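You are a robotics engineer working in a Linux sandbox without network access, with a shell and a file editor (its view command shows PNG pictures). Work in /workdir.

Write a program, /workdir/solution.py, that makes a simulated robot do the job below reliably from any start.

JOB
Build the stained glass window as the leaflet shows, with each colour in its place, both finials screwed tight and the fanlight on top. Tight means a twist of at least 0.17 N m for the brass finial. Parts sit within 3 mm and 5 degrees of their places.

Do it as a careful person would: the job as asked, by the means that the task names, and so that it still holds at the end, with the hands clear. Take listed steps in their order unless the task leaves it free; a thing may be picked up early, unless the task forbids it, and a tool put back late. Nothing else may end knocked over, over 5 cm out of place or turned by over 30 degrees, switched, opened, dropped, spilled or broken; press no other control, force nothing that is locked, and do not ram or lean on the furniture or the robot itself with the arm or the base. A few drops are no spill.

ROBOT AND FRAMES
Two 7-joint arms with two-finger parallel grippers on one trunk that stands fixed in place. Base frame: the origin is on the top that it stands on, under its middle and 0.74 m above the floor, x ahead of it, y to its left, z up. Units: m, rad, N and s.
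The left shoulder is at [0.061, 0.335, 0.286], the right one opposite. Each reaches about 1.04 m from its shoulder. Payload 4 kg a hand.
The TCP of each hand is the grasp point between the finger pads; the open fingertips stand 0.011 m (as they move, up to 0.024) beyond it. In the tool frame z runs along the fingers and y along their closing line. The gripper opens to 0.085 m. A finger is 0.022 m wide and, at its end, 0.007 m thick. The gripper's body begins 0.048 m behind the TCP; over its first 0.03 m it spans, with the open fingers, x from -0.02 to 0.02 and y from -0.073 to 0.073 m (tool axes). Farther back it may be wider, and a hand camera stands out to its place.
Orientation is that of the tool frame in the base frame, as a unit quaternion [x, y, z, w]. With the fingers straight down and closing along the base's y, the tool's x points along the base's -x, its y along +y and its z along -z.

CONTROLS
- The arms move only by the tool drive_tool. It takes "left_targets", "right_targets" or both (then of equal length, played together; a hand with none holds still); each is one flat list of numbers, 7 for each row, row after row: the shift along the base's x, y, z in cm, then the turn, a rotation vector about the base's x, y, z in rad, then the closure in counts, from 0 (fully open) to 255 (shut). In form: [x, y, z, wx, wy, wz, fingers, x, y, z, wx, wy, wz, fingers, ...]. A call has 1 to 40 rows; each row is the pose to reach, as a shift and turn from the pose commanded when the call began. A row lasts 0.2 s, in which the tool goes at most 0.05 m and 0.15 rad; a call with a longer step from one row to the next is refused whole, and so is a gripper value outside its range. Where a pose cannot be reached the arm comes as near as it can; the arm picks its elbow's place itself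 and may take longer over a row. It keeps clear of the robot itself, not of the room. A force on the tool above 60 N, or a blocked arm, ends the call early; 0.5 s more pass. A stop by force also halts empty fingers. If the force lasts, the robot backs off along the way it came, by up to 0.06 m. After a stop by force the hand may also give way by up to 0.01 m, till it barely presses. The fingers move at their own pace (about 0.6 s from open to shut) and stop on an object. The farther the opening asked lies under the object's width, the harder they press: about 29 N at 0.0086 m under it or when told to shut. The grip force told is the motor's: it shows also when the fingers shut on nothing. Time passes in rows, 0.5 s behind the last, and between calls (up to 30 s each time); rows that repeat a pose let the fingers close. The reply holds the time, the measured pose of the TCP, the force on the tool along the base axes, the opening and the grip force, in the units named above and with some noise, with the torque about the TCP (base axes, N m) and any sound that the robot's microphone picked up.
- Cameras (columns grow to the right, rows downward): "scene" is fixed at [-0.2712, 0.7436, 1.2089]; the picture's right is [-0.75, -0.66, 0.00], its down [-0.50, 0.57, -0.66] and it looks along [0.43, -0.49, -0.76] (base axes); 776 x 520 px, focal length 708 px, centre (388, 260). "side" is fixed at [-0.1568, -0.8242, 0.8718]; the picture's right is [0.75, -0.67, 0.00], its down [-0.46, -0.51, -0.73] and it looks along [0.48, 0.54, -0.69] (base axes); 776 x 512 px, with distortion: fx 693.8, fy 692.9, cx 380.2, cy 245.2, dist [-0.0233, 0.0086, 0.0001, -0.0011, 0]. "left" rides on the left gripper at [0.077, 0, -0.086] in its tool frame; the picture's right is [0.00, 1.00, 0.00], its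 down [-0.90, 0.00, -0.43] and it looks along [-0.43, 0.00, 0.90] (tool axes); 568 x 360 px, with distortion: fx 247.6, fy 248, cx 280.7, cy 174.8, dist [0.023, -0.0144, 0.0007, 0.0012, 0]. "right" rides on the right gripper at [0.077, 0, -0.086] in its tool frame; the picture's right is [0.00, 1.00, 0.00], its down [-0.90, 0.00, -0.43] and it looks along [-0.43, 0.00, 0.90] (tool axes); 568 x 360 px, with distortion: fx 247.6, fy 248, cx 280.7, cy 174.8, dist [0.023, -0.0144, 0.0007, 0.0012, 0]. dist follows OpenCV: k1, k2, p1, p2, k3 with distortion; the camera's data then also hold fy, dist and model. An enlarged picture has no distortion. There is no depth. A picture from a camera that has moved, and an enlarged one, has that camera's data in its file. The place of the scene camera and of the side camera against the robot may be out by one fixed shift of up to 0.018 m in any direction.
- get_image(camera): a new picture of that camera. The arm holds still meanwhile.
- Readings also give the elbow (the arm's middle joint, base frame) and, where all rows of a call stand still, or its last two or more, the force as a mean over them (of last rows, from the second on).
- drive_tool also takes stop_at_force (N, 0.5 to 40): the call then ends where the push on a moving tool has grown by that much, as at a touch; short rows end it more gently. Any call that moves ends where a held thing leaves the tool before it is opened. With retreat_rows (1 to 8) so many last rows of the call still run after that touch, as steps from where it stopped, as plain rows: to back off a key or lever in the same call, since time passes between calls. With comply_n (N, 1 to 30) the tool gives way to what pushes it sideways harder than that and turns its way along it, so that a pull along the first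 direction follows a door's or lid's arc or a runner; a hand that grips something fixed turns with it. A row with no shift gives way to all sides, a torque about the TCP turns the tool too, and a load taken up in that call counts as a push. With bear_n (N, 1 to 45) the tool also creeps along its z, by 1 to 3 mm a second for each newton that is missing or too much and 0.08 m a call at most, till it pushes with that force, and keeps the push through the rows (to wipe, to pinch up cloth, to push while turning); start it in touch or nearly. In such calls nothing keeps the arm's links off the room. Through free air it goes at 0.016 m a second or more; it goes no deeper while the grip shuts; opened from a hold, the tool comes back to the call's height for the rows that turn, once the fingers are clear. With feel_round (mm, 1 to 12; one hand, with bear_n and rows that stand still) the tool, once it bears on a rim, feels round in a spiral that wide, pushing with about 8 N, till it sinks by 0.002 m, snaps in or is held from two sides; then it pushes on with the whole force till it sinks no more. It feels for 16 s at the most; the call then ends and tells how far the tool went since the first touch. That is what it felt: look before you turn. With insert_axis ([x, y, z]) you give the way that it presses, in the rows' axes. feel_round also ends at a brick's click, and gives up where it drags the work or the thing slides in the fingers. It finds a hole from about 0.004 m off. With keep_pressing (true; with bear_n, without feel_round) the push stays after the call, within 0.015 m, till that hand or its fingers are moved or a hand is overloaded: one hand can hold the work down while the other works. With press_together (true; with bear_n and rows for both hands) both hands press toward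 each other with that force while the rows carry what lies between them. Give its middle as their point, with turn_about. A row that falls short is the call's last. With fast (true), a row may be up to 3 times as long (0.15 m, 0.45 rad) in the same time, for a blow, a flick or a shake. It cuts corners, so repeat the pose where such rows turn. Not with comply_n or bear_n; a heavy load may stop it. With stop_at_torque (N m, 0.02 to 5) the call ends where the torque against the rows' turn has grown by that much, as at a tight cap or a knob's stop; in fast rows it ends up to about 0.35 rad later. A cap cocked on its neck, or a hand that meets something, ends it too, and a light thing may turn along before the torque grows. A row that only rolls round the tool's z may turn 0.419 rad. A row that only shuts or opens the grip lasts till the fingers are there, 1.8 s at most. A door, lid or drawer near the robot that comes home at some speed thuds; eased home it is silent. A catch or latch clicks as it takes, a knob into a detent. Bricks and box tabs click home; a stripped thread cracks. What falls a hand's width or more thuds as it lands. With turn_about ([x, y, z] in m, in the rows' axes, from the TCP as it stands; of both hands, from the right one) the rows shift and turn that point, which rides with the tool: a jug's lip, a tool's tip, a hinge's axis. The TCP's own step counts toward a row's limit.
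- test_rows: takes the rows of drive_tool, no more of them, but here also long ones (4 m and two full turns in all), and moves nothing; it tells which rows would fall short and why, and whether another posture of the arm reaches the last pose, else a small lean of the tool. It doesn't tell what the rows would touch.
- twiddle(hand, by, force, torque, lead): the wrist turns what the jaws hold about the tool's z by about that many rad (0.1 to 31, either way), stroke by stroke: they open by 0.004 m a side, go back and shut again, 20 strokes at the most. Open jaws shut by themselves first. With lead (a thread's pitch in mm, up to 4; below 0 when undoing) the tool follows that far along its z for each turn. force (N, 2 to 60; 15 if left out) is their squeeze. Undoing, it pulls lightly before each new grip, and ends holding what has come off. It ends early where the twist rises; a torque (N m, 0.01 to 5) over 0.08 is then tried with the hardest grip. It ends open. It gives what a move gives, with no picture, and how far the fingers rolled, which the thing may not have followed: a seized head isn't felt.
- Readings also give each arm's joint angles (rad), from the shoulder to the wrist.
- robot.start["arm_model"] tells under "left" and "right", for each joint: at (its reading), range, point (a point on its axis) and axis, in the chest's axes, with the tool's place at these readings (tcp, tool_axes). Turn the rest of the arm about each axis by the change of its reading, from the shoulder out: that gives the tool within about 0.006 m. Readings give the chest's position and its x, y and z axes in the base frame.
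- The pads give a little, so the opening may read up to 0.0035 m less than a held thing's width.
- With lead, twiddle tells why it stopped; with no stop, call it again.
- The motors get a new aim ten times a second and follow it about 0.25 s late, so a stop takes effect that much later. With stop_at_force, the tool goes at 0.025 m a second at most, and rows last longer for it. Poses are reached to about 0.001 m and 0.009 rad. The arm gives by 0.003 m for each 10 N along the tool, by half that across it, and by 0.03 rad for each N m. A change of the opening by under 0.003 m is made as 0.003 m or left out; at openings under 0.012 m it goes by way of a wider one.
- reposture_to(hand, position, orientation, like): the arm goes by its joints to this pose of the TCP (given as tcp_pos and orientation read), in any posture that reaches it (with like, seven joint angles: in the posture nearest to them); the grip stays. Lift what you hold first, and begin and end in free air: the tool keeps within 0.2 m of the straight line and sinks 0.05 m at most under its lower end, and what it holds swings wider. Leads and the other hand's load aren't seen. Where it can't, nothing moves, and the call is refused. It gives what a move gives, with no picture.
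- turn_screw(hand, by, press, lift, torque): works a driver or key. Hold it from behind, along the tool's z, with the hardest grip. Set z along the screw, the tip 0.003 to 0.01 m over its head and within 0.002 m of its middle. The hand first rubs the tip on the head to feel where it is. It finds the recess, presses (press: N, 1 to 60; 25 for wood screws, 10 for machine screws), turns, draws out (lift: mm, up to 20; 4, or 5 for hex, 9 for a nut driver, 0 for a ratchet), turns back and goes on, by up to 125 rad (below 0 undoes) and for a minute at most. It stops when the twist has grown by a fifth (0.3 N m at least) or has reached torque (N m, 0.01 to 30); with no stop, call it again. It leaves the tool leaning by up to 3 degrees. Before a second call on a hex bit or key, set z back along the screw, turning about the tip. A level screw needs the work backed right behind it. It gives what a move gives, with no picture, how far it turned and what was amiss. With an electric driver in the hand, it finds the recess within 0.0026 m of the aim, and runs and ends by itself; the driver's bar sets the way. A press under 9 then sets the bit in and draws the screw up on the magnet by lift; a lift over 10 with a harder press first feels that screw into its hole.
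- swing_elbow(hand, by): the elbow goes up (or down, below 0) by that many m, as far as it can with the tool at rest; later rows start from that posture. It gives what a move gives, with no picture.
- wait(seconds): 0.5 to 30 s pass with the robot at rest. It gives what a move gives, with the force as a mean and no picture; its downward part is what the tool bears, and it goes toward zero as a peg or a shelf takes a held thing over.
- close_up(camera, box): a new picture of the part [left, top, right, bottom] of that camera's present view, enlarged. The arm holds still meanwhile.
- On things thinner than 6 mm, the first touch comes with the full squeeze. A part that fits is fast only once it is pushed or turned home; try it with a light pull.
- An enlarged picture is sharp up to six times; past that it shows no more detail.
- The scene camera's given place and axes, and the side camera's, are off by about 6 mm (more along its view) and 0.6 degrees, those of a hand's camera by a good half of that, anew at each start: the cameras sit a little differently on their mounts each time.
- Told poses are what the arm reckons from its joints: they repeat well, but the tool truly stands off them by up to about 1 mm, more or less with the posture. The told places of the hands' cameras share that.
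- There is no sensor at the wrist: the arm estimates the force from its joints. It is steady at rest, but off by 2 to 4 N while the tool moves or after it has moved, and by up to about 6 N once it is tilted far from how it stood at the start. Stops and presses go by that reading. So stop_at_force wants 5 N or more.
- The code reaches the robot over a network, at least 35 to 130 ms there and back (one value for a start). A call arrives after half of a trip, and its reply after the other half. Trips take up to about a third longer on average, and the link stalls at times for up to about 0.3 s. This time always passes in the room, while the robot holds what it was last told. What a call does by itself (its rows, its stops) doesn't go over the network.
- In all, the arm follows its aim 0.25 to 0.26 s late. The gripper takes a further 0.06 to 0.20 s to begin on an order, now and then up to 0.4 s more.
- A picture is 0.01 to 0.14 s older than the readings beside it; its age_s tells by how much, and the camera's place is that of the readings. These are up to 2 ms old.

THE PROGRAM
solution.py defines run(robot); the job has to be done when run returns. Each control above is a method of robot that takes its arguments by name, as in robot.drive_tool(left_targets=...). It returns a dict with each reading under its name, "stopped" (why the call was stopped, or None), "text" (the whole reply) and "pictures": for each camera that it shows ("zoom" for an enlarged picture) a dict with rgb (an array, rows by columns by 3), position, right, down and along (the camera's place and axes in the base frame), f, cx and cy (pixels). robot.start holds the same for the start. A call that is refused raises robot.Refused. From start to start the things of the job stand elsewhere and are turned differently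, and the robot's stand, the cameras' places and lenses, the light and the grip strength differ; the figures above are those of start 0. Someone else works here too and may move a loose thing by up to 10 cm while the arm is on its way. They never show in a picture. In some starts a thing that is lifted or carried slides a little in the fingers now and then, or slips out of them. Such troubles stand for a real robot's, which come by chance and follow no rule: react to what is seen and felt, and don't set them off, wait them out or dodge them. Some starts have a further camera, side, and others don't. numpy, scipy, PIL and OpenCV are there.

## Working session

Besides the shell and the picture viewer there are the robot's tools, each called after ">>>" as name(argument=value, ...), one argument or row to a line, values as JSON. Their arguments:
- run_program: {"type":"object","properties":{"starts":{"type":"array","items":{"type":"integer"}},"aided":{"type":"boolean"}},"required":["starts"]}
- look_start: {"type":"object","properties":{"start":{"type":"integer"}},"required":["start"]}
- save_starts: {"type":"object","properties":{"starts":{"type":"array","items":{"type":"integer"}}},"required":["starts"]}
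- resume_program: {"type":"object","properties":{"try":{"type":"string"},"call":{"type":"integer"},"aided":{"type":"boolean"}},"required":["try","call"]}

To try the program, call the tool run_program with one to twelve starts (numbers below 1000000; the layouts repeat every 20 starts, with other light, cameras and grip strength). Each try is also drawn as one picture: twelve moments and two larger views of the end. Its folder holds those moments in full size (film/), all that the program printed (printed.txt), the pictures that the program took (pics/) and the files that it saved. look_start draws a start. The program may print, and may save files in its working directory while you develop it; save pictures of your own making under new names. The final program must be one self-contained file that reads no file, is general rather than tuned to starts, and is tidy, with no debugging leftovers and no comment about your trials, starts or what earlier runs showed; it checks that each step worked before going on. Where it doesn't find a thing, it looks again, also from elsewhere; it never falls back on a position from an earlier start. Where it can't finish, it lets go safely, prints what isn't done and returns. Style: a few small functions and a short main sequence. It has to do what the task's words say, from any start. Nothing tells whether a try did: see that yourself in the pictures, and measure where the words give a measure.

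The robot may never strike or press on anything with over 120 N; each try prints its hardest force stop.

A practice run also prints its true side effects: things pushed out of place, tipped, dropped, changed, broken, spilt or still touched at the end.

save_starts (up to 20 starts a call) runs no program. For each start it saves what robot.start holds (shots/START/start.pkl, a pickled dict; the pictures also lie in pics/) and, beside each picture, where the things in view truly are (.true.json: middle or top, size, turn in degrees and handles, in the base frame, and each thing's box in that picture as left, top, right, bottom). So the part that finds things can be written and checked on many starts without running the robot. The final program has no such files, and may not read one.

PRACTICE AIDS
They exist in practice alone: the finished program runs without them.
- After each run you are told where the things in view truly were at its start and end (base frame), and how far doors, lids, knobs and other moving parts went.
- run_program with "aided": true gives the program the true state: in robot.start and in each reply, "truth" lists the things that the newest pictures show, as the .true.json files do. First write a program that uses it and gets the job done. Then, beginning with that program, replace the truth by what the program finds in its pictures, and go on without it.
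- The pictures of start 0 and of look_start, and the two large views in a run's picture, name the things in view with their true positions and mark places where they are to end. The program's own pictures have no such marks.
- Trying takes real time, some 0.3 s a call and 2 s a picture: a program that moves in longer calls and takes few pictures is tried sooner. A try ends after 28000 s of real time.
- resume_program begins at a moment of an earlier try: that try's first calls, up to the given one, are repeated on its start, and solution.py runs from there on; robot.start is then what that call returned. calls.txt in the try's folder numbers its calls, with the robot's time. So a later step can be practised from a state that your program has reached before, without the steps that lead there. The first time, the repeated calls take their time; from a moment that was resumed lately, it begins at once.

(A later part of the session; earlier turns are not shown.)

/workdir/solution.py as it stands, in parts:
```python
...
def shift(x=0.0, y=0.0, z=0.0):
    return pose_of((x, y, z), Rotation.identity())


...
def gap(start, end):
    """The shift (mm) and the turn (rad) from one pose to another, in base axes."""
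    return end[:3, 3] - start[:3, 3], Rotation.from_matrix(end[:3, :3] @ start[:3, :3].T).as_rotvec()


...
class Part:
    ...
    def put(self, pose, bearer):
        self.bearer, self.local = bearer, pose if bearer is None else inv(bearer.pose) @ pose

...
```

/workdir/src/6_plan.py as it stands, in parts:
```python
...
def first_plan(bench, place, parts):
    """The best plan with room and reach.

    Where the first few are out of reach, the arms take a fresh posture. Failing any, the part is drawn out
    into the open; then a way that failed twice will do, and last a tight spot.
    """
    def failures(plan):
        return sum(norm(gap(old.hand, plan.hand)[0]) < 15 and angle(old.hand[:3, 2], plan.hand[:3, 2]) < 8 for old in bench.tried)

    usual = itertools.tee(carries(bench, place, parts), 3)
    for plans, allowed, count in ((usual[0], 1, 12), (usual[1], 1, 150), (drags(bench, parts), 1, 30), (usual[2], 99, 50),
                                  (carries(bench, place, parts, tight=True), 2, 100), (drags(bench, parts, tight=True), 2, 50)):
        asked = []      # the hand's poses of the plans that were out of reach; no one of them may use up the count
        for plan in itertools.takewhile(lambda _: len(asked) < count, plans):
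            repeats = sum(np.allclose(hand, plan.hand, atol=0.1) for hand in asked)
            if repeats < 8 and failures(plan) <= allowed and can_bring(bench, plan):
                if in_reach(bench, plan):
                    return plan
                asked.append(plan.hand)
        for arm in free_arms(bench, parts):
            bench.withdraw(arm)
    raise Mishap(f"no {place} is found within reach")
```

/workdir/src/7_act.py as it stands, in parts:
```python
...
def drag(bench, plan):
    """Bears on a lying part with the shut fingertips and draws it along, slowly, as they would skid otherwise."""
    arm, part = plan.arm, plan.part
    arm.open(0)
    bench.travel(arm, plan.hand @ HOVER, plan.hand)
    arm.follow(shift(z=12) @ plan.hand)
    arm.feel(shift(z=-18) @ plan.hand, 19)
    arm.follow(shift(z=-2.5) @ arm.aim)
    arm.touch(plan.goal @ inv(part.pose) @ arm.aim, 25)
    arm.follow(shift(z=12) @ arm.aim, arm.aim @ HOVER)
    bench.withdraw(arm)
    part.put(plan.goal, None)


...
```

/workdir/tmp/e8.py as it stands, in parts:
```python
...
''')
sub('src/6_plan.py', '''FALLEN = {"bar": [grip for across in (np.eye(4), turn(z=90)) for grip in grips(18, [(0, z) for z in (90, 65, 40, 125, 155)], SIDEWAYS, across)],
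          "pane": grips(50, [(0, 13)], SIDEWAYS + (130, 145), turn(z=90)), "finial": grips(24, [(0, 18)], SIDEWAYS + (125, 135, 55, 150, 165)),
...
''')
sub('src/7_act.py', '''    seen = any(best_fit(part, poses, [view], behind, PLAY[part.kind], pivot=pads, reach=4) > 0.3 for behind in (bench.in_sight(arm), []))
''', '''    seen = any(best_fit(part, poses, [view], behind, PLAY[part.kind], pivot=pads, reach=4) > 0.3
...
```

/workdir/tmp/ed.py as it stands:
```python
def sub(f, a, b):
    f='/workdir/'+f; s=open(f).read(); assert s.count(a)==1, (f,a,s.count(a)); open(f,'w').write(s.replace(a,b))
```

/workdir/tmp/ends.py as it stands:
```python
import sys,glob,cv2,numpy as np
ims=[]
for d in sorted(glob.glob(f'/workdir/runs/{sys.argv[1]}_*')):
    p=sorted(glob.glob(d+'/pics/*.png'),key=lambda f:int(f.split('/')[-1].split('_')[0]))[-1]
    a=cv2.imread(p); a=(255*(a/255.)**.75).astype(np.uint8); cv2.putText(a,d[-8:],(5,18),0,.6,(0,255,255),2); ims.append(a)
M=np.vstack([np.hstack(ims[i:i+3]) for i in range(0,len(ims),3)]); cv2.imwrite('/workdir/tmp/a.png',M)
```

```bash
cd /workdir; grep -v '^$' runs/046_start127/printed.txt | cut -c1-200 | tail -75
```

```text
#461 t=1402     unreachable: left hand would fall short: row 8, 9, 10, 11, 12, 13, 14, 15, 16, 17, 18, 19, 20, 21, 22, 25, 26, 27, 28 (row 
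#462 t=1402     unreachable: left hand would fall short: row 8, 9, 10, 11, 12, 13, 14, 15, 16, 17, 18, 19, 20, 21, 22, 23, 24, 25, 26, 27, 
#463 t=1402     unreachable: left hand would fall short: row 9, 10, 11, 12, 13, 14, 15, 16, 17, 18, 19, 20, 21, 22, 23, 24, 25, 26, 27, 28,
#464 t=1402     unreachable: left hand would fall short: row 9, 10, 11, 12, 13, 14, 15, 16, 17, 18, 19, 20, 21, 22, 23, 24, 25, 26, 27, 28,
#465 t=1402     unreachable: left hand would fall short: row 9, 10, 11, 12, 13, 14, 15, 16, 17, 18, 19, 20, 21, 22, 23, 24, 25, 26, 27, 28,
#466 t=1402     unreachable: left hand would fall short: row 9, 10, 11, 12, 13, 14, 15, 16, 17, 18, 19, 20, 21, 22, 23, 24, 25, 26, 27, 28,
#467 t=1402     unreachable: left hand would fall short: row 8, 9, 10, 11, 12, 13, 14, 15, 16, 17, 18, 19 (row 8: joint 6, 7 at its end (1 
#468 t=1402     unreachable: left hand would fall short: row 8, 9, 10, 11, 12, 13, 14, 15, 16, 17, 18, 19, 20, 21 (row 8: joint 6, 7 at its
#469 t=1402     unreachable: left hand would fall short: row 8, 9, 10, 11, 12, 13, 14, 15, 16, 17, 18, 19, 20, 21 (row 8: joint 6, 7 at its
#470 t=1402     unreachable: left hand would fall short: row 8, 9, 10, 11, 12, 13, 14, 15, 16, 17, 18, 19, 20, 21, 22 (row 8: joint 6, 7 at
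#471 t=1402     unreachable: left hand would fall short: row 8, 9, 10, 11, 12, 13, 14, 15, 16, 17, 18, 19, 20, 21, 22, 25, 26, 27, 28 (row 
#472 t=1402     unreachable: left hand would fall short: row 15, 16, 17, 18, 19, 22, 23, 24, 25, 26, 27, 28, 29 (row 15: joint 5, 7 at its 
#473 t=1402     unreachable: left hand would fall short: row 15, 16, 17, 18, 19, 20, 21, 22, 23, 24, 25, 26 (row 15: joint 5, 7 at its end 
#474 t=1402     unreachable: left hand would fall short: row 8, 9, 10, 11, 12, 13, 14, 15, 16, 17, 18, 19, 20, 21, 22, 23, 24, 25, 26, 27, 
#475 t=1402     unreachable: left hand would fall short: row 9, 10, 11, 12, 13, 14, 15, 16, 17, 18, 19, 20, 21, 22, 23, 24, 25, 26, 27, 28,
#476 t=1402     unreachable: left hand would fall short: row 9, 10, 11, 12, 13, 14, 15, 16, 17, 18, 19, 20, 21, 22, 23, 24, 25, 26, 27, 28,
#477 t=1402     unreachable: left hand would fall short: row 6, 7, 8, 9, 10, 11, 12, 13, 14, 15, 16, 17, 18, 19, 20 (row 6: joint 6, 7 at i
#478 t=1402     unreachable: left hand would fall short: row 6, 7, 8, 9, 10, 11, 12, 13, 14, 15, 16, 17, 18, 19, 20 (row 6: joint 6, 7 at i
#479 t=1402     unreachable: left hand would fall short: row 7, 8, 9, 10, 11, 12, 13, 14, 15, 16, 17, 18, 19, 20, 21 (row 7: joint 6, 7 at 
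#480 t=1402     unreachable: left hand would fall short: row 6, 7, 8, 9, 10, 11, 12, 13, 14, 15, 16, 17, 18, 19, 20, 21, 22 (row 6: joint 6
#481 t=1402     unreachable: left hand would fall short: row 8, 9, 10, 11, 12, 13, 14, 15, 16, 17, 18, 19 (row 8: joint 6, 7 at its end (1 
#482 t=1402     unreachable: left hand would fall short: row 8, 9, 10, 11, 12, 13, 14, 15, 16, 17, 18, 19 (row 8: joint 6, 7 at its end (1 
#483 t=1402     unreachable: left hand would fall short: row 7, 8, 9, 10, 11, 12, 13, 14, 15, 16, 17, 18, 19 (row 7: joint 6, 7 at its end 
#484 t=1402     unreachable: left hand would fall short: row 8, 9, 10, 11, 12, 13, 14, 15, 16, 17, 18, 19, 20 (row 8: joint 6, 7 at its end
#485 t=1402     unreachable: left hand would fall short: row 8, 9, 10, 11, 12, 13, 14, 15, 16, 17, 18, 19, 20 (row 8: joint 6, 7 at its end
#486 t=1402     unreachable: left hand would fall short: row 6, 7, 8, 9, 10, 11, 12, 13, 14 (row 6: joint 6, 7 at its end (1 is at the shou
#487 t=1402     unreachable: left hand would fall short: row 5, 6, 7, 8, 9, 10, 11, 12, 13, 14 (row 5: joint 6, 7 at its end (1 is at the s
#488 t=1402     unreachable: left hand would fall short: row 6, 7, 8, 9, 10, 11, 12, 13, 14, 15 (row 6: joint 6, 7 at its end (1 is at the 
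#489 t=1402     unreachable: left hand would fall short: row 6, 7, 8, 9, 10, 11, 12, 13, 14, 15, 17, 18, 19 (row 6: joint 6, 7 at its end (
#490 t=1402     unreachable: left hand would fall short: row 15, 16, 17, 18, 19, 22, 23, 24, 25, 26, 27, 28, 29 (row 15: joint 5, 7 at its 
#491 t=1402     unreachable: left hand would fall short: row 15, 16, 17, 18, 19, 20, 21, 22, 23, 24, 25, 26 (row 15: joint 5, 7 at its end 
#492 t=1402     unreachable: left hand would fall short: row 8, 9, 10, 11, 12, 13, 14, 15, 16, 17, 18, 19, 20, 21, 22, 23, 24, 25, 26, 27, 
#493 t=1402     unreachable: left hand would fall short: row 9, 10, 11, 12, 13, 14, 15, 16, 17, 18, 19, 20, 21, 22, 23, 24, 25, 26, 27, 28,
#494 t=1402     unreachable: left hand would fall short: row 9, 10, 11, 12, 13, 14, 15, 16, 17, 18, 19, 20, 21, 22, 23, 24, 25, 26, 27, 28,
#495 t=1402     unreachable: left hand would fall short: row 6, 7, 8, 9, 10, 11, 12, 13, 14, 15, 16, 17, 18, 19, 20 (row 6: joint 6, 7 at i
#496 t=1402     unreachable: left hand would fall short: row 6, 7, 8, 9, 10, 11, 12, 13, 14, 15, 16, 17, 18, 19, 20 (row 6: joint 6, 7 at i
#497 t=1402     unreachable: left hand would fall short: row 7, 8, 9, 10, 11, 12, 13, 14, 15, 16, 17, 18, 19, 20, 21 (row 7: joint 6, 7 at 
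#498 t=1402     unreachable: left hand would fall short: row 6, 7, 8, 9, 10, 11, 12, 13, 14, 15, 16, 17, 18, 19, 20, 21, 22 (row 6: joint 6
#499 t=1402     unreachable: left hand would fall short: row 8, 9, 10, 11, 12, 13, 14, 15, 16, 17, 18, 19 (row 8: joint 6, 7 at its end (1 
#500 t=1402     unreachable: left hand would fall short: row 8, 9, 10, 11, 12, 13, 14, 15, 16, 17, 18, 19 (row 8: joint 6, 7 at its end (1 
#501 t=1402     unreachable: left hand would fall short: row 7, 8, 9, 10, 11, 12, 13, 14, 15, 16, 17, 18, 19 (row 7: joint 6, 7 at its end 
#502 t=1402     unreachable: left hand would fall short: row 8, 9, 10, 11, 12, 13, 14, 15, 16, 17, 18, 19, 20 (row 8: joint 6, 7 at its end
#503 t=1402     unreachable: left hand would fall short: row 8, 9, 10, 11, 12, 13, 14, 15, 16, 17, 18, 19, 20 (row 8: joint 6, 7 at its end
#504 t=1402     unreachable: left hand would fall short: row 6, 7, 8, 9, 10, 11, 12, 13, 14 (row 6: joint 6, 7 at its end (1 is at the shou
#505 t=1402     unreachable: left hand would fall short: row 5, 6, 7, 8, 9, 10, 11, 12, 13, 14 (row 5: joint 6, 7 at its end (1 is at the s
#506 t=1402     unreachable: left hand would fall short: row 6, 7, 8, 9, 10, 11, 12, 13, 14, 15 (row 6: joint 6, 7 at its end (1 is at the 
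#507 t=1402     unreachable: left hand would fall short: row 6, 7, 8, 9, 10, 11, 12, 13, 14, 15, 17, 18, 19 (row 6: joint 6, 7 at its end (
#515 t=1448     posture swing_elbow left [ 2.3  -0.9   1.59  2.    0.35  0.67  2.43] [286. 564. 553.] -> [ 2.36 -0.61  1.92  2.   -0.29  0.67  3.05] [238.1 488.  633.1] tcp moved [-0.1  0.1  0.2]
#515 t=1448     swing_elbow  ['left hand out of reach, approached as far as the arm can: row 1']
#516 t=1449     posture swing_elbow left [ 2.36 -0.61  1.92  2.   -0.29  0.67  3.05] [238.1 488.  633.1] -> [ 2.36 -0.61  1.92  2.   -0.29  0.67  3.05] [238.1 488.  633.1] tcp moved [0. 0. 0.]
#516 t=1449     swing_elbow  ['left hand out of reach, approached as far as the arm can: row 1']
#517 t=1449 inspected yellow pane q 0.85 moved [-0.2  1.7 -0.7] turned 16 0 up [0.27 0.68 0.68]  pics 85 86 2
#517 t=1449    last view 0.85
#519 t=1459     posture reposture_to left [ 2.17 -0.56  1.49  1.63 -0.11  1.09  2.6 ] [192.  502.  646.9] -> [-0.74  0.15  0.18  1.31 -0.03  1.69  0.91] [103. 377. 702.] tcp moved [-128.8  543.6   -0.
#530 t=1471     posture swing_elbow left [-0.45  0.75 -0.92  1.6  -0.28  1.09  3.06] [312. 461. 596.] -> [-0.45  0.75 -0.92  1.6  -0.28  1.09  3.06] [312.  460.  596.9] tcp moved [-0.1 -0.1  0.1]
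#530 t=1471     swing_elbow  ['left hand out of reach, approached as far as the arm can: row 1']
#531 t=1472     posture swing_elbow left [-0.45  0.75 -0.92  1.6  -0.28  1.09  3.06] [312.  460.  596.9] -> [-0.45  0.75 -0.92  1.6  -0.28  1.09  3.06] [312.  460.  596.9] tcp moved [0. 0. 0.]
#531 t=1472     swing_elbow  ['left hand out of reach, approached as far as the arm can: row 1']
#532 t=1472 inspected yellow pane q 0.73 moved [ 3.1 -0.2 -0.6] turned 23 179 up [-0.14  0.69  0.71]  pics 85 88 4
#532 t=1472    last view 0.79
#536 t=1475     posture swing_elbow left [-0.45  0.75 -0.92  1.6  -0.28  1.09  3.06] [312.  460.  596.9] -> [-0.45  0.75 -0.92  1.6  -0.28  1.09  3.06] [312.  460.  596.9] tcp moved [0. 0. 0.]
#536 t=1475     swing_elbow  ['left hand out of reach, approached as far as the arm can: row 1']
#547 t=1488 inspected yellow pane q 0.73 moved [-2.6  1.2  1.4] turned 7 0 up [-0.01  0.7   0.71]  pics 85 91 7
#547 t=1488    last view 0.86
#548 t=1488 pick left yellow pane [430.  12. 189.] build approach [ 0.01 -0.7  -0.71] cam [1.   0.01 0.01] goal [281. 111.  80.]
#558 t=1511 picked w=6.1 off plan [-0.   -0.2  -0.01]
#562 t=1515    frame q 0.77 moved [-0.09  0.16 -0.01  0.18] pic 92
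#562 t=1515    held q 0.58 moved [-0.02  0.86 -2.18  0.24 -0.   -0.  ] 
#562 t=1515    lean [-0.   0.4]
#566 t=1523    in [-0.34 -0.43  0.36]
#572 t=1528    frame q 0.78 moved [ 0.36 -0.05 -0.04  0.14] pic 93
#572 t=1528    filled q 0.72 
The window is built.
real 1093
peak MB 298 cpu 273
```

```bash
cd /workdir && grep -v '^$' runs/046_start127/printed.txt | grep -v -E "unreachable|swing_elbow" | cut -c1-170 | head -60; grep -c unreachable runs/046_start127/printed.txt
```

```text
stopped False [ 143.2 -251.    30.3] [0.415, 0.709, -0.148, 2.433, 0.0, 0.553, -2.122]
#77 t=870 calibrated left 0.71 [ 0.47  4.03  3.33 -0.12 -0.13 -0.49] [280.5   20.58   0.05   0.02   0.04   0.04]
#90 t=903 calibrated right 0.68 [-1.91 -0.12 -1.77 -0.32 -0.07  0.39] [279.43  20.23   0.19   0.03   0.06  -0.14]
#90 t=903 survey: frame [279.43  20.23  -0.14] leaflet [ 439.51 -413.34    0.09] 9 loose of 9 pic 27
#90 t=903      rail [348. 349.  23.] up [-0.38  0.02  0.93] 0.79 
#90 t=903      fanlight [396. 311.  51.] up [-0. -0.  1.] 0.89 
#90 t=903      yellow pane [ 157. -249.    4.] up [-0.72  0.7   0.02] 0.86 
#90 t=903      finial [224. 262.  20.] up [-0.99  0.11 -0.07] 0.82 
#90 t=903      finial [220. 369.  19.] up [ 0.79 -0.61  0.08] 0.74 
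#90 t=903 ==== place yellow pane [90.75 80.  ]
#103 t=944 inspected yellow pane q 0.94 moved [ 0.7 -0.7 -0.5] turned 178 2 up [ 0.72 -0.69  0.01]  pics 28 30 3
#103 t=944    last view 0.88
#106 t=960 drag right yellow pane [ 158. -250.    3.] -> [ 213. -250.    3.]
#114 t=974     drive_tool stopped in row 1 (right hand): the force on the tool changed by as muc []
#120 t=991     posture reposture_to right [-2.   -0.06 -2.47  1.5   0.08  2.01 -2.01] [  56.9 -296.1  706.1] -> [-0.82  0.15  0.07  1.29 -0.01  1.7   0.9 ] [ 100.  -381. 
#120 t=991 ==== place yellow pane [90.75 80.  ]
#135 t=1008 inspected yellow pane q 0.92 moved [-12.5  -1.5   0.6] turned 90 1 up [0.7  0.71 0.02]  pics 31 33 3
#135 t=1008    last view 0.84
#150 t=1031 inspected yellow pane q 0.91 moved [-0.   0.1  0. ] turned 90 1 up [ 0.72 -0.7   0.03]  pics 31 36 6
#150 t=1031    last view 0.90
#153 t=1046 drag right yellow pane [ 201. -251.    4.] -> [ 256. -251.    4.]
#160 t=1055     drive_tool stopped in row 1 (right hand): the force on the tool changed by as muc []
#166 t=1071 ==== place yellow pane [90.75 80.  ]
#179 t=1084 inspected yellow pane q 0.16 moved [0.7 1.3 8. ] turned 5 4 up [ 0.69 -0.72  0.1 ]  pics 37 39 3
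#179 t=1084    last view 0.05
the yellow pane is not where it was
#243 t=1160     posture reposture_to right [-2.54 -0.81 -2.12  0.34 -1.1   2.04  1.22] [ 306.9 -142.1  571. ] -> [-0.81  0.15  0.1   1.3  -0.02  1.69  0.9 ] [ 100.9 -379.
#243 t=1160 sits in survey yellow pane False 0.04
#243 t=1160 survey: frame [280.46  20.55  -0.15] leaflet [ 439.51 -413.34    0.09] 9 loose of 9 pic 57
#243 t=1160      rail [348. 350.  22.] up [-0.38  0.02  0.92] 0.79 
#243 t=1160      fanlight [396. 310.  50.] up [0. 0. 1.] 0.91 
#243 t=1160      finial [224. 262.  18.] up [-0.99  0.11 -0.08] 0.85 
#243 t=1160      finial [220. 369.  20.] up [ 0.79 -0.6   0.11] 0.75 
#243 t=1160      yellow pane [ 241. -252.    3.] up [-0.69 -0.72  0.01] 0.94 
#243 t=1160 ==== place yellow pane [90.75 80.  ]
#256 t=1202 inspected yellow pane q 0.94 moved [ 0.6 -0.7  0.3] turned 90 2 up [ 0.72 -0.7   0.02]  pics 58 60 3
#259 t=1216 drag right yellow pane [ 242. -253.    4.] -> [ 297. -253.    4.]
#266 t=1225     drive_tool stopped in row 1 (right hand): the force on the tool changed by as muc []
#272 t=1241 ==== place yellow pane [90.75 80.  ]
#284 t=1254 inspected yellow pane q 0.06 moved [ 4.7 -3.7  1.3] turned 7 3 up [ 0.63 -0.77  0.07]  pics 61 63 3
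#284 t=1254    last view 0.05
the yellow pane is not where it was
#319 t=1298     posture reposture_to left [-2.41 -0.72 -2.04  0.64 -0.99  2.03  1.57] [259.  131.1 600. ] -> [-0.82  0.15  0.08  1.3  -0.01  1.69  0.9 ] [ 99.9 381.  701.
#348 t=1329 sits in survey yellow pane False 0.16
#348 t=1329 survey: frame [280.05  20.77  -0.29] leaflet [ 439.51 -413.34    0.09] 9 loose of 9 pic 81
#348 t=1329      rail [348. 350.  21.] up [-0.6   0.03  0.8 ] 0.76 
#348 t=1329      fanlight [396. 311.  51.] up [0. 0. 1.] 0.85 
#348 t=1329      finial [224. 262.  19.] up [-0.99  0.1  -0.07] 0.79 
#348 t=1329      finial [220. 370.  19.] up [ 0.81 -0.59 -0.06] 0.77 
#348 t=1329      yellow pane [ 278. -254.    3.] up [-0.69 -0.72  0.01] 0.94 
#348 t=1329 ==== place yellow pane [90.75 80.  ]
#360 t=1369 inspected yellow pane q 0.95 moved [ 1.2 -0.4  0.2] turned 90 1 up [ 0.72 -0.69  0.01]  pics 82 84 3
#361 t=1369 pick right yellow pane [ 279. -254.    4.] hand over approach [ 0.01 -0.01 -1.  ] cam [ 0.72 -0.69  0.01] goal [430.  -7. 173.]
#366 t=1377     drive_tool stopped in row 1 (right hand): the force on the tool changed by as muc []
#369 t=1381 picked w=50.0 off plan [-1.22 -0.   -1.96]
#375 t=1391 ==== place yellow pane [90.75 80.  ]
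#517 t=1449 inspected yellow pane q 0.85 moved [-0.2  1.7 -0.7] turned 16 0 up [0.27 0.68 0.68]  pics 85 86 2
#517 t=1449    last view 0.85
#519 t=1459     posture reposture_to left [ 2.17 -0.56  1.49  1.63 -0.11  1.09  2.6 ] [192.  502.  646.9] -> [-0.74  0.15  0.18  1.31 -0.03  1.69  0.91] [103. 377. 702.] 
#532 t=1472 inspected yellow pane q 0.73 moved [ 3.1 -0.2 -0.6] turned 23 179 up [-0.14  0.69  0.71]  pics 85 88 4
124
```

```bash
cd /workdir && PYTHONPATH=tmp python3 - <<'E'
from ed import sub
sub('src/7_act.py','''    part.put(plan.goal, None)
''','''    part.put(shift(*0.8 * gap(part.pose, plan.goal)[0]) @ part.pose, None)      # it lags a little behind the fingertips
''')
sub('src/6_plan.py','''    into the open; then a way that failed twice will do, and last a tight spot.
''','''    into the open; then a way that failed twice will do, and last a grip or a drag in a tight spot.
''')
E
cat src/*.py > solution.py; python3 -m py_compile solution.py; python3 -m pyflakes solution.py 2>&1 | head; awk 'length>140{print FILENAME": "FNR": "length}' solution.py; wc -l solution.py; cp solution.py old/final_v13.py; cp -r src old/src_v13; diff old/final_v12.py solution.py
```

```text
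python3.13: No module named pyflakes
1452 solution.py
1038,1040c1038,1041
<     if plan.purpose != "build" and not bench.clear(arm, [hand_at(pose, plan.grip.opening) for pose in (last, last @ HOVER)], 15, part):
<         return False
<     if plan.purpose in ("set down", "hand over") and not bench.clear(arm, [Part(part.kind, shift(z=5) @ plan.goal)], 25, part):
---
>     if plan.purpose in ("build", "drag"):
>         return True
>     if not (bench.clear(arm, [hand_at(pose, plan.grip.opening) for pose in (last, last @ HOVER)], 15, part)
>             and bench.clear(arm, [Part(part.kind, shift(z=5) @ plan.goal)], 25, part)):
1071,1072c1072,1094
< def drags(bench, parts):
<     """The ways of drawing a flat-lying part toward a free spot with the shut fingertips, last those that cross a holder."""
---
> def pressing(spot, lean, yaw):
>     """The pose of a shut hand that leans toward (x, y) by so many degrees, with the lowest edge of its tips at a spot."""
>     hand = turn(-lean[1], lean[0]) @ hand_pose((0, 0, 0), yaw)
>     tips = carry(hand, box(11, 7, (fingertip(0),)))
>     return shift(*spot - tips[tips[:, 2] < tips[:, 2].min() + 1].mean(0)) @ hand
> 
> 
> def headings(bench, part):
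>     """The directions in which a part gets into the open: the clear ones, the narrow ones, and last those over a holder."""
>     x, y, _ = part.middle
>     ways = sorted(((spot - part.middle)[:2] for arm in bench.arms for spot in free_spots(bench, arm)), key=norm)
>     if x < 300 and abs(y) > 160:      # close to a shoulder
>         ways = np.array([(1, 0), (2, -1), (1, -1), (2, 1), (0, -1)]) * (1, np.sign(y))
>     for (z, spread), way in itertools.product(((5, 0.25), (5, 0), (23, 0.25)), (way / norm(way) for way in ways)):
>         if all(bench.clear(bench.arms[0], [Part(part.kind, shift(*far * way, z) @ part.pose)], far * spread, part) for far in (20, 55)):
>             yield way
> 
> 
> def drags(bench, parts, tight=False):
>     """The ways of drawing a flat-lying part into the open with the shut fingertips.
> 
>     In a tight spot the hand may come close to other things, and lean far from its shoulder.
>     """
1074,1081c1096,1103
<         top, grip = np.array([*part.middle[:2], carry(part.pose, part.shape.corners)[:, 2].max() + 8]), Grip(None, 0, 0)
<         ways = sorted(((spot - top)[:2] for arm in bench.arms for spot in free_spots(bench, arm) if top[2] < 45), key=norm)
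<         headings = [way / norm(way) for way in ways]
<         for z, arm, (x, y), yaw in itertools.product((5, 23), free_arms(bench, [part]), headings, (90, 270, 180)):
<             hand = shift(*top) @ turn(-15 * y, 15 * x) @ hand_pose((0, 0, fingertip(0)), yaw)
<             if can_take(bench, arm, part, grip, hand) and \
<                     all(bench.clear(arm, [Part(part.kind, shift(far * x, far * y, z) @ part.pose)], far / 4, part) for far in (20, 55)):
<                 yield Plan(arm, part, grip, hand, inv(hand) @ part.pose, shift(55 * x, 55 * y) @ part.pose, "drag")
---
>         top, grip = np.array([*part.middle[:2], carry(part.pose, part.shape.corners)[:, 2].max() + 4]), Grip(None, 0, 0)
>         for way in headings(bench, part) if top[2] < 41 else ():
>             for arm, lean, yaw in itertools.product(free_arms(bench, [part]), (15, 25, 40)[:1 + 2 * tight], (90, 270, 180)):
>                 toward = way if lean == 15 else (top - arm.shoulder)[:2]
>                 hand, along = pressing(top, lean * toward / norm(toward), yaw), shift(*55 * way)
>                 ends = [hand_at(pose, 0) for pose in (along @ hand, along @ hand @ HOVER)]
>                 if can_take(bench, arm, part, grip, hand) and bench.clear(arm, ends, 5 if tight else 14, part):
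>                     yield Plan(arm, part, grip, hand, inv(hand) @ part.pose, along @ part.pose, "drag")
1098c1120
<     into the open; then a way that failed twice will do, and last a tight spot.
---
>     into the open; then a way that failed twice will do, and last a grip or a drag in a tight spot.
1104,1105c1126,1127
<     for plans, allowed, count in ((usual[0], 1, 12), (usual[1], 1, 150), (drags(bench, parts), 1, 30),
<                                   (usual[2], 99, 50), (carries(bench, place, parts, tight=True), 2, 100)):
---
>     for plans, allowed, count in ((usual[0], 1, 12), (usual[1], 1, 150), (drags(bench, parts), 1, 30), (usual[2], 99, 50),
>                                   (carries(bench, place, parts, tight=True), 2, 100), (drags(bench, parts, tight=True), 2, 50)):
1259c1281
<     """Bears on a lying part with the shut fingertips and draws it along."""
---
>     """Bears on a lying part with the shut fingertips and draws it along, slowly, as they would skid otherwise."""
1260a1283
>     arm.open(0)
1262,1264c1285,1289
<     arm.feel(plan.hand @ shift(z=20), 20)
<     arm.move(plan.goal @ inv(part.pose) @ arm.aim, bear_n=8)
<     arm.follow(arm.aim @ HOVER)
---
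>     arm.follow(shift(z=12) @ plan.hand)
>     arm.feel(shift(z=-18) @ plan.hand, 19)
>     arm.follow(shift(z=-2.5) @ arm.aim)
>     arm.touch(plan.goal @ inv(part.pose) @ arm.aim, 25)
>     arm.follow(shift(z=12) @ arm.aim, arm.aim @ HOVER)
1266c1291
<     part.put(plan.goal, None)
---
>     part.put(shift(*0.8 * gap(part.pose, plan.goal)[0]) @ part.pose, None)      # it lags a little behind the fingertips
```

>>> run_program(
  starts=[134,135,136,137,138,147],
)

```text
start 134: the program ran to its end; ended at 1575 s after 1017 calls; force stops 0; side effects: none; picture: runs/047_start134/film.png
truly, at the start (base frame, m): orosi window frame middle [0.38, 0.02, 0.103], turned -90.0 degrees; grooved bar middle [0.39, 0.37, 0.102], turned -90.0 degrees; grooved bar middle [0.39, 0.31, 0.102], turned -90.0 degrees; grooved bar middle [0.39, 0.25, 0.102], turned -90.0 degrees; red pane middle [0.405, -0.42, 0.033], turned -90.0 degrees; blue pane middle [0.405, -0.5, 0.033], turned -90.0 degrees; blue pane middle [0.48, -0.5, 0.033], turned -90.0 degrees; red pane middle [0.48, -0.34, 0.033], turned -90.0 degrees; yellow pane middle [0.33, -0.34, 0.033], turned -90.0 degrees; green pane middle [0.255, -0.42, 0.033], turned -90.0 degrees; green pane middle [0.33, -0.42, 0.033], turned -90.0 degrees; yellow pane middle [0.48, -0.42, 0.033], turned -90.0 degrees; blue pane middle [0.405, -0.34, 0.033], turned -90.0 degrees; red pane middle [0.255, -0.34, 0.033], turned -90.0 degrees; red pane middle [0.33, -0.5, 0.033], turned -90.0 degrees; blue pane middle [0.254, -0.5, 0.033], turned -90.0 degrees
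truly, at the end (base frame, m): orosi window frame middle [0.38, 0.02, 0.103], turned -90.0 degrees; grooved bar middle [0.38, 0.081, 0.099], turned -90.0 degrees; grooved bar middle [0.38, 0.02, 0.099], turned -90.0 degrees; grooved bar middle [0.38, -0.041, 0.099], turned -90.0 degrees; red pane middle [0.381, -0.011, 0.155], turned -90.0 degrees; blue pane middle [0.38, 0.111, 0.155], turned -90.0 degrees; blue pane middle [0.38, -0.011, 0.055], turned -90.0 degrees; red pane middle [0.38, -0.072, 0.055], turned -90.0 degrees; yellow pane middle [0.381, -0.071, 0.105], turned -90.0 degrees; green pane middle [0.381, 0.05, 0.105], turned -90.0 degrees; green pane middle [0.38, -0.011, 0.105], turned -90.0 degrees; yellow pane middle [0.38, 0.111, 0.105], turned -90.0 degrees; blue pane middle [0.38, 0.05, 0.055], turned -90.0 degrees; red pane middle [0.38, 0.05, 0.155], turned -90.0 degrees; red pane middle [0.38, 0.112, 0.055], turned -90.0 degrees; blue pane middle [0.38, -0.071, 0.155], turned -90.0 degrees
The window is built.

start 135: the program ran to its end; ended at 1498 s after 900 calls; force stops 0; side effects: none; picture: runs/047_start135/film.png
truly, at the start (base frame, m): orosi window frame middle [0.38, 0.02, 0.103], turned -90.0 degrees; grooved bar middle [0.39, 0.37, 0.102], turned -90.0 degrees; grooved bar middle [0.39, 0.31, 0.102], turned -90.0 degrees; grooved bar middle [0.39, 0.25, 0.102], turned -90.0 degrees; red pane middle [0.405, -0.42, 0.033], turned -90.0 degrees; blue pane middle [0.405, -0.5, 0.033], turned -90.0 degrees; blue pane middle [0.48, -0.5, 0.033], turned -90.0 degrees; red pane middle [0.48, -0.34, 0.033], turned -90.0 degrees; yellow pane middle [0.33, -0.34, 0.033], turned -90.0 degrees; green pane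 middle [0.255, -0.42, 0.033], turned -90.0 degrees; green pane middle [0.33, -0.42, 0.033], turned -90.0 degrees; yellow pane middle [0.48, -0.42, 0.033], turned -90.0 degrees; blue pane middle [0.405, -0.34, 0.033], turned -90.0 degrees; red pane middle [0.255, -0.34, 0.033], turned -90.0 degrees; red pane middle [0.33, -0.5, 0.033], turned -90.0 degrees; blue pane middle [0.254, -0.5, 0.033], turned -90.0 degrees
truly, at the end (base frame, m): orosi window frame middle [0.38, 0.02, 0.103], turned -90.0 degrees; grooved bar middle [0.38, 0.02, 0.099], turned -90.0 degrees; grooved bar middle [0.38, 0.081, 0.099], turned -90.0 degrees; grooved bar middle [0.38, -0.041, 0.099], turned -90.0 degrees; red pane middle [0.379, 0.111, 0.055], turned -90.0 degrees; blue pane middle [0.38, -0.072, 0.155], turned -90.0 degrees; blue pane middle [0.38, 0.05, 0.055], turned -90.0 degrees; red pane middle [0.38, -0.011, 0.155], turned -90.0 degrees; yellow pane middle [0.38, -0.072, 0.105], turned -90.0 degrees; green pane middle [0.38, 0.05, 0.105], turned -90.0 degrees; green pane middle [0.379, -0.011, 0.105], turned -90.0 degrees; yellow pane middle [0.38, 0.111, 0.105], turned -90.0 degrees; blue pane middle [0.38, 0.111, 0.155], turned -90.0 degrees; red pane middle [0.379, 0.05, 0.155], turned -90.0 degrees; red pane middle [0.379, -0.072, 0.055], turned -90.0 degrees; blue pane middle [0.38, -0.011, 0.055], turned -90.0 degrees
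The window is built.

start 136: the program ran to its end; ended at 1532 s after 944 calls; force stops 0; side effects: none; picture: runs/047_start136/film.png
truly, at the start (base frame, m): orosi window frame middle [0.38, 0.02, 0.103], turned -90.0 degrees; grooved bar middle [0.39, 0.37, 0.102], turned -90.0 degrees; grooved bar middle [0.39, 0.31, 0.102], turned -90.0 degrees; grooved bar middle [0.39, 0.25, 0.102], turned -90.0 degrees; red pane middle [0.405, -0.417, 0.033], turned -89.0 degrees; blue pane middle [0.407, -0.497, 0.033], turned -89.0 degrees; blue pane middle [0.482, -0.496, 0.033], turned -89.0 degrees; red pane middle [0.478, -0.336, 0.033], turned -89.0 degrees; yellow pane middle [0.328, -0.339, 0.033], turned -89.0 degrees; green pane middle [0.255, -0.421, 0.033], turned -89.0 degrees; green pane middle [0.33, -0.419, 0.033], turned -89.0 degrees; yellow pane middle [0.48, -0.416, 0.033], turned -89.0 degrees; blue pane middle [0.403, -0.337, 0.033], turned -89.0 degrees; red pane middle [0.253, -0.341, 0.033], turned -89.0 degrees; red pane middle [0.332, -0.499, 0.033], turned -89.0 degrees; blue pane middle [0.257, -0.501, 0.033], turned -89.0 degrees
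truly, at the end (base frame, m): orosi window frame middle [0.38, 0.02, 0.103], turned -90.0 degrees; grooved bar middle [0.38, 0.02, 0.099], turned -90.0 degrees; grooved bar middle [0.38, 0.081, 0.099], turned -90.0 degrees; grooved bar middle [0.38, -0.041, 0.099], turned -90.0 degrees; red pane middle [0.38, -0.01, 0.155], turned -90.0 degrees; blue pane middle [0.38, -0.01, 0.055], turned -90.0 degrees; blue pane middle [0.38, -0.071, 0.155], turned -90.0 degrees; red pane middle [0.38, -0.071, 0.055], turned -90.0 degrees; yellow pane middle [0.38, -0.071, 0.105], turned -90.0 degrees; green pane middle [0.379, 0.05, 0.105], turned -90.0 degrees; green pane middle [0.38, -0.01, 0.105], turned -90.0 degrees; yellow pane middle [0.38, 0.112, 0.105], turned -90.0 degrees; blue pane middle [0.381, 0.111, 0.155], turned -90.0 degrees; red pane middle [0.38, 0.05, 0.155], turned -90.0 degrees; red pane middle [0.38, 0.112, 0.055], turned -90.0 degrees; blue pane middle [0.38, 0.051, 0.055], turned -90.0 degrees
The window is built.

start 137: the program ran to its end; ended at 1449 s after 912 calls; force stops 0; side effects: none; picture: runs/047_start137/film.png
truly, at the start (base frame, m): orosi window frame middle [0.38, 0.02, 0.103], turned -90.0 degrees; grooved bar middle [0.39, 0.37, 0.102], turned -90.0 degrees; grooved bar middle [0.39, 0.31, 0.102], turned -90.0 degrees; grooved bar middle [0.39, 0.25, 0.102], turned -90.0 degrees; red pane middle [0.405, -0.42, 0.033], turned -90.0 degrees; blue pane middle [0.405, -0.5, 0.033], turned -90.0 degrees; blue pane middle [0.48, -0.5, 0.033], turned -90.0 degrees; red pane middle [0.48, -0.34, 0.033], turned -90.0 degrees; yellow pane middle [0.33, -0.34, 0.033], turned -90.0 degrees; green pane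 middle [0.255, -0.42, 0.033], turned -90.0 degrees; green pane middle [0.33, -0.42, 0.033], turned -90.0 degrees; yellow pane middle [0.48, -0.42, 0.033], turned -90.0 degrees; blue pane middle [0.405, -0.34, 0.033], turned -90.0 degrees; red pane middle [0.255, -0.34, 0.033], turned -90.0 degrees; red pane middle [0.33, -0.5, 0.033], turned -90.0 degrees; blue pane middle [0.254, -0.5, 0.033], turned -90.0 degrees
truly, at the end (base frame, m): orosi window frame middle [0.38, 0.02, 0.103], turned -90.0 degrees; grooved bar middle [0.38, -0.04, 0.099], turned -90.0 degrees; grooved bar middle [0.38, 0.082, 0.099], turned -90.0 degrees; grooved bar middle [0.38, 0.02, 0.099], turned -90.0 degrees; red pane middle [0.38, 0.112, 0.055], turned -90.0 degrees; blue pane middle [0.38, -0.01, 0.055], turned -90.0 degrees; blue pane middle [0.379, -0.071, 0.155], turned -90.0 degrees; red pane middle [0.38, -0.01, 0.155], turned -90.0 degrees; yellow pane middle [0.38, -0.071, 0.105], turned -90.0 degrees; green pane middle [0.379, 0.051, 0.105], turned -90.0 degrees; green pane middle [0.38, -0.01, 0.105], turned -90.0 degrees; yellow pane middle [0.38, 0.112, 0.105], turned -90.0 degrees; blue pane middle [0.38, 0.112, 0.155], turned -90.0 degrees; red pane middle [0.379, 0.05, 0.155], turned -90.0 degrees; red pane middle [0.38, -0.071, 0.055], turned -90.0 degrees; blue pane middle [0.38, 0.051, 0.055], turned -90.0 degrees
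The window is built.

start 138: the program ran to its end; ended at 1409 s after 914 calls; force stops 0; side effects: none; picture: runs/047_start138/film.png
truly, at the start (base frame, m): orosi window frame middle [0.394, 0.026, 0.103], turned -87.0 degrees; grooved bar middle [0.39, 0.37, 0.102], turned -90.0 degrees; grooved bar middle [0.39, 0.31, 0.102], turned -90.0 degrees; grooved bar middle [0.39, 0.25, 0.102], turned -90.0 degrees; red pane middle [0.405, -0.42, 0.033], turned -90.0 degrees; blue pane middle [0.405, -0.5, 0.033], turned -90.0 degrees; blue pane middle [0.48, -0.5, 0.033], turned -90.0 degrees; red pane middle [0.48, -0.34, 0.033], turned -90.0 degrees; yellow pane middle [0.33, -0.34, 0.033], turned -90.0 degrees; green pane middle [0.255, -0.42, 0.033], turned -90.0 degrees; green pane middle [0.33, -0.42, 0.033], turned -90.0 degrees; yellow pane middle [0.48, -0.42, 0.033], turned -90.0 degrees; blue pane middle [0.405, -0.34, 0.033], turned -90.0 degrees; red pane middle [0.255, -0.34, 0.033], turned -90.0 degrees; red pane middle [0.33, -0.5, 0.033], turned -90.0 degrees; blue pane middle [0.255, -0.5, 0.033], turned -90.0 degrees
truly, at the end (base frame, m): orosi window frame middle [0.393, 0.026, 0.103], turned -87.0 degrees; grooved bar middle [0.393, 0.026, 0.099], turned -88.0 degrees; grooved bar middle [0.39, 0.087, 0.099], turned -87.0 degrees; grooved bar middle [0.396, -0.035, 0.099], turned -87.0 degrees; red pane middle [0.389, 0.118, 0.055], turned -87.0 degrees; blue pane middle [0.392, 0.056, 0.055], turned -87.0 degrees; blue pane middle [0.397, -0.066, 0.155], turned -88.0 degrees; red pane middle [0.394, -0.005, 0.155], turned -87.0 degrees; yellow pane middle [0.397, -0.066, 0.105], turned -87.0 degrees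; green pane middle [0.392, 0.056, 0.105], turned -87.0 degrees; green pane middle [0.395, -0.005, 0.105], turned -88.0 degrees; yellow pane middle [0.389, 0.117, 0.105], turned -87.0 degrees; blue pane middle [0.388, 0.117, 0.155], turned -87.0 degrees; red pane middle [0.392, 0.056, 0.155], turned -86.0 degrees; red pane middle [0.397, -0.066, 0.055], turned -87.0 degrees; blue pane middle [0.395, -0.005, 0.055], turned -87.0 degrees
The window is built.

start 147: the program ran to its end; ended at 1572 s after 1003 calls; force stops 0; side effects: none; picture: runs/047_start147/film.png
truly, at the start (base frame, m): orosi window frame middle [0.28, 0.02, 0.103], turned -90.0 degrees; grooved bar middle [0.29, 0.37, 0.102], turned -90.0 degrees; grooved bar middle [0.29, 0.31, 0.102], turned -90.0 degrees; grooved bar middle [0.29, 0.25, 0.102], turned -90.0 degrees; red pane middle [0.316, -0.423, 0.033], turned -90.0 degrees; blue pane middle [0.317, -0.503, 0.033], turned -90.0 degrees; blue pane middle [0.392, -0.502, 0.033], turned -90.0 degrees; red pane middle [0.391, -0.342, 0.033], turned -90.0 degrees; yellow pane middle [0.241, -0.343, 0.033], turned -90.0 degrees; green pane middle [0.166, -0.424, 0.033], turned -90.0 degrees; green pane middle [0.241, -0.423, 0.033], turned -90.0 degrees; yellow pane middle [0.391, -0.422, 0.033], turned -90.0 degrees; blue pane middle [0.316, -0.343, 0.033], turned -90.0 degrees; red pane middle [0.165, -0.344, 0.033], turned -90.0 degrees; red pane middle [0.242, -0.503, 0.033], turned -90.0 degrees; blue pane middle [0.167, -0.504, 0.033], turned -90.0 degrees
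truly, at the end (base frame, m): orosi window frame middle [0.28, 0.02, 0.103], turned -90.0 degrees; grooved bar middle [0.28, 0.02, 0.099], turned -91.0 degrees; grooved bar middle [0.28, 0.081, 0.099], turned -90.0 degrees; grooved bar middle [0.28, -0.041, 0.099], turned -90.0 degrees; red pane middle [0.279, -0.011, 0.155], turned -90.0 degrees; blue pane middle [0.28, 0.05, 0.055], turned -90.0 degrees; blue pane middle [0.28, -0.011, 0.055], turned -90.0 degrees; red pane middle [0.28, 0.112, 0.055], turned -89.0 degrees; yellow pane middle [0.28, 0.112, 0.105], turned -90.0 degrees; green pane middle [0.28, 0.05, 0.105], turned -90.0 degrees; green pane middle [0.279, -0.011, 0.105], turned -90.0 degrees; yellow pane middle [0.28, -0.072, 0.105], turned -90.0 degrees; blue pane middle [0.279, -0.072, 0.155], turned -90.0 degrees; red pane middle [0.279, 0.05, 0.155], turned 90.0 degrees; red pane middle [0.28, -0.072, 0.055], turned -90.0 degrees; blue pane middle [0.279, 0.111, 0.155], turned -90.0 degrees
The window is built.
```

```bash
cd /workdir && for d in runs/047_*; do echo $d $(cat $d/printed.txt | tr '\n' ';') twiddles $(grep -c twiddle $d/calls.txt); done; ls runs/047_start134/film; python3 - <<'E'
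import cv2,glob,numpy as np
for d in sorted(glob.glob('/workdir/runs/047_*'))[:1]:
    print(cv2.imread(d+'/film.png').shape,[ (f.split('/')[-1],cv2.imread(f).shape) for f in sorted(glob.glob(d+'/film/*.png'))][-3:])
E
./py tmp/ends.py 047
```

```text
runs/047_start134 The window is built.; twiddles 8
runs/047_start135 The window is built.; twiddles 8
runs/047_start136 The window is built.; twiddles 8
runs/047_start137 The window is built.; twiddles 8
runs/047_start138 The window is built.; twiddles 8
runs/047_start147 The window is built.; twiddles 8
00_0s.png
01_45s.png
02_103s.png
03_173s.png
04_239s.png
05_330s.png
06_503s.png
07_697s.png
08_862s.png
09_1009s.png
10_1292s.png
11_1575s.png
(1000, 1280, 3) [('09_1009s.png', (400, 640, 3)), ('10_1292s.png', (400, 640, 3)), ('11_1575s.png', (400, 640, 3))]
```

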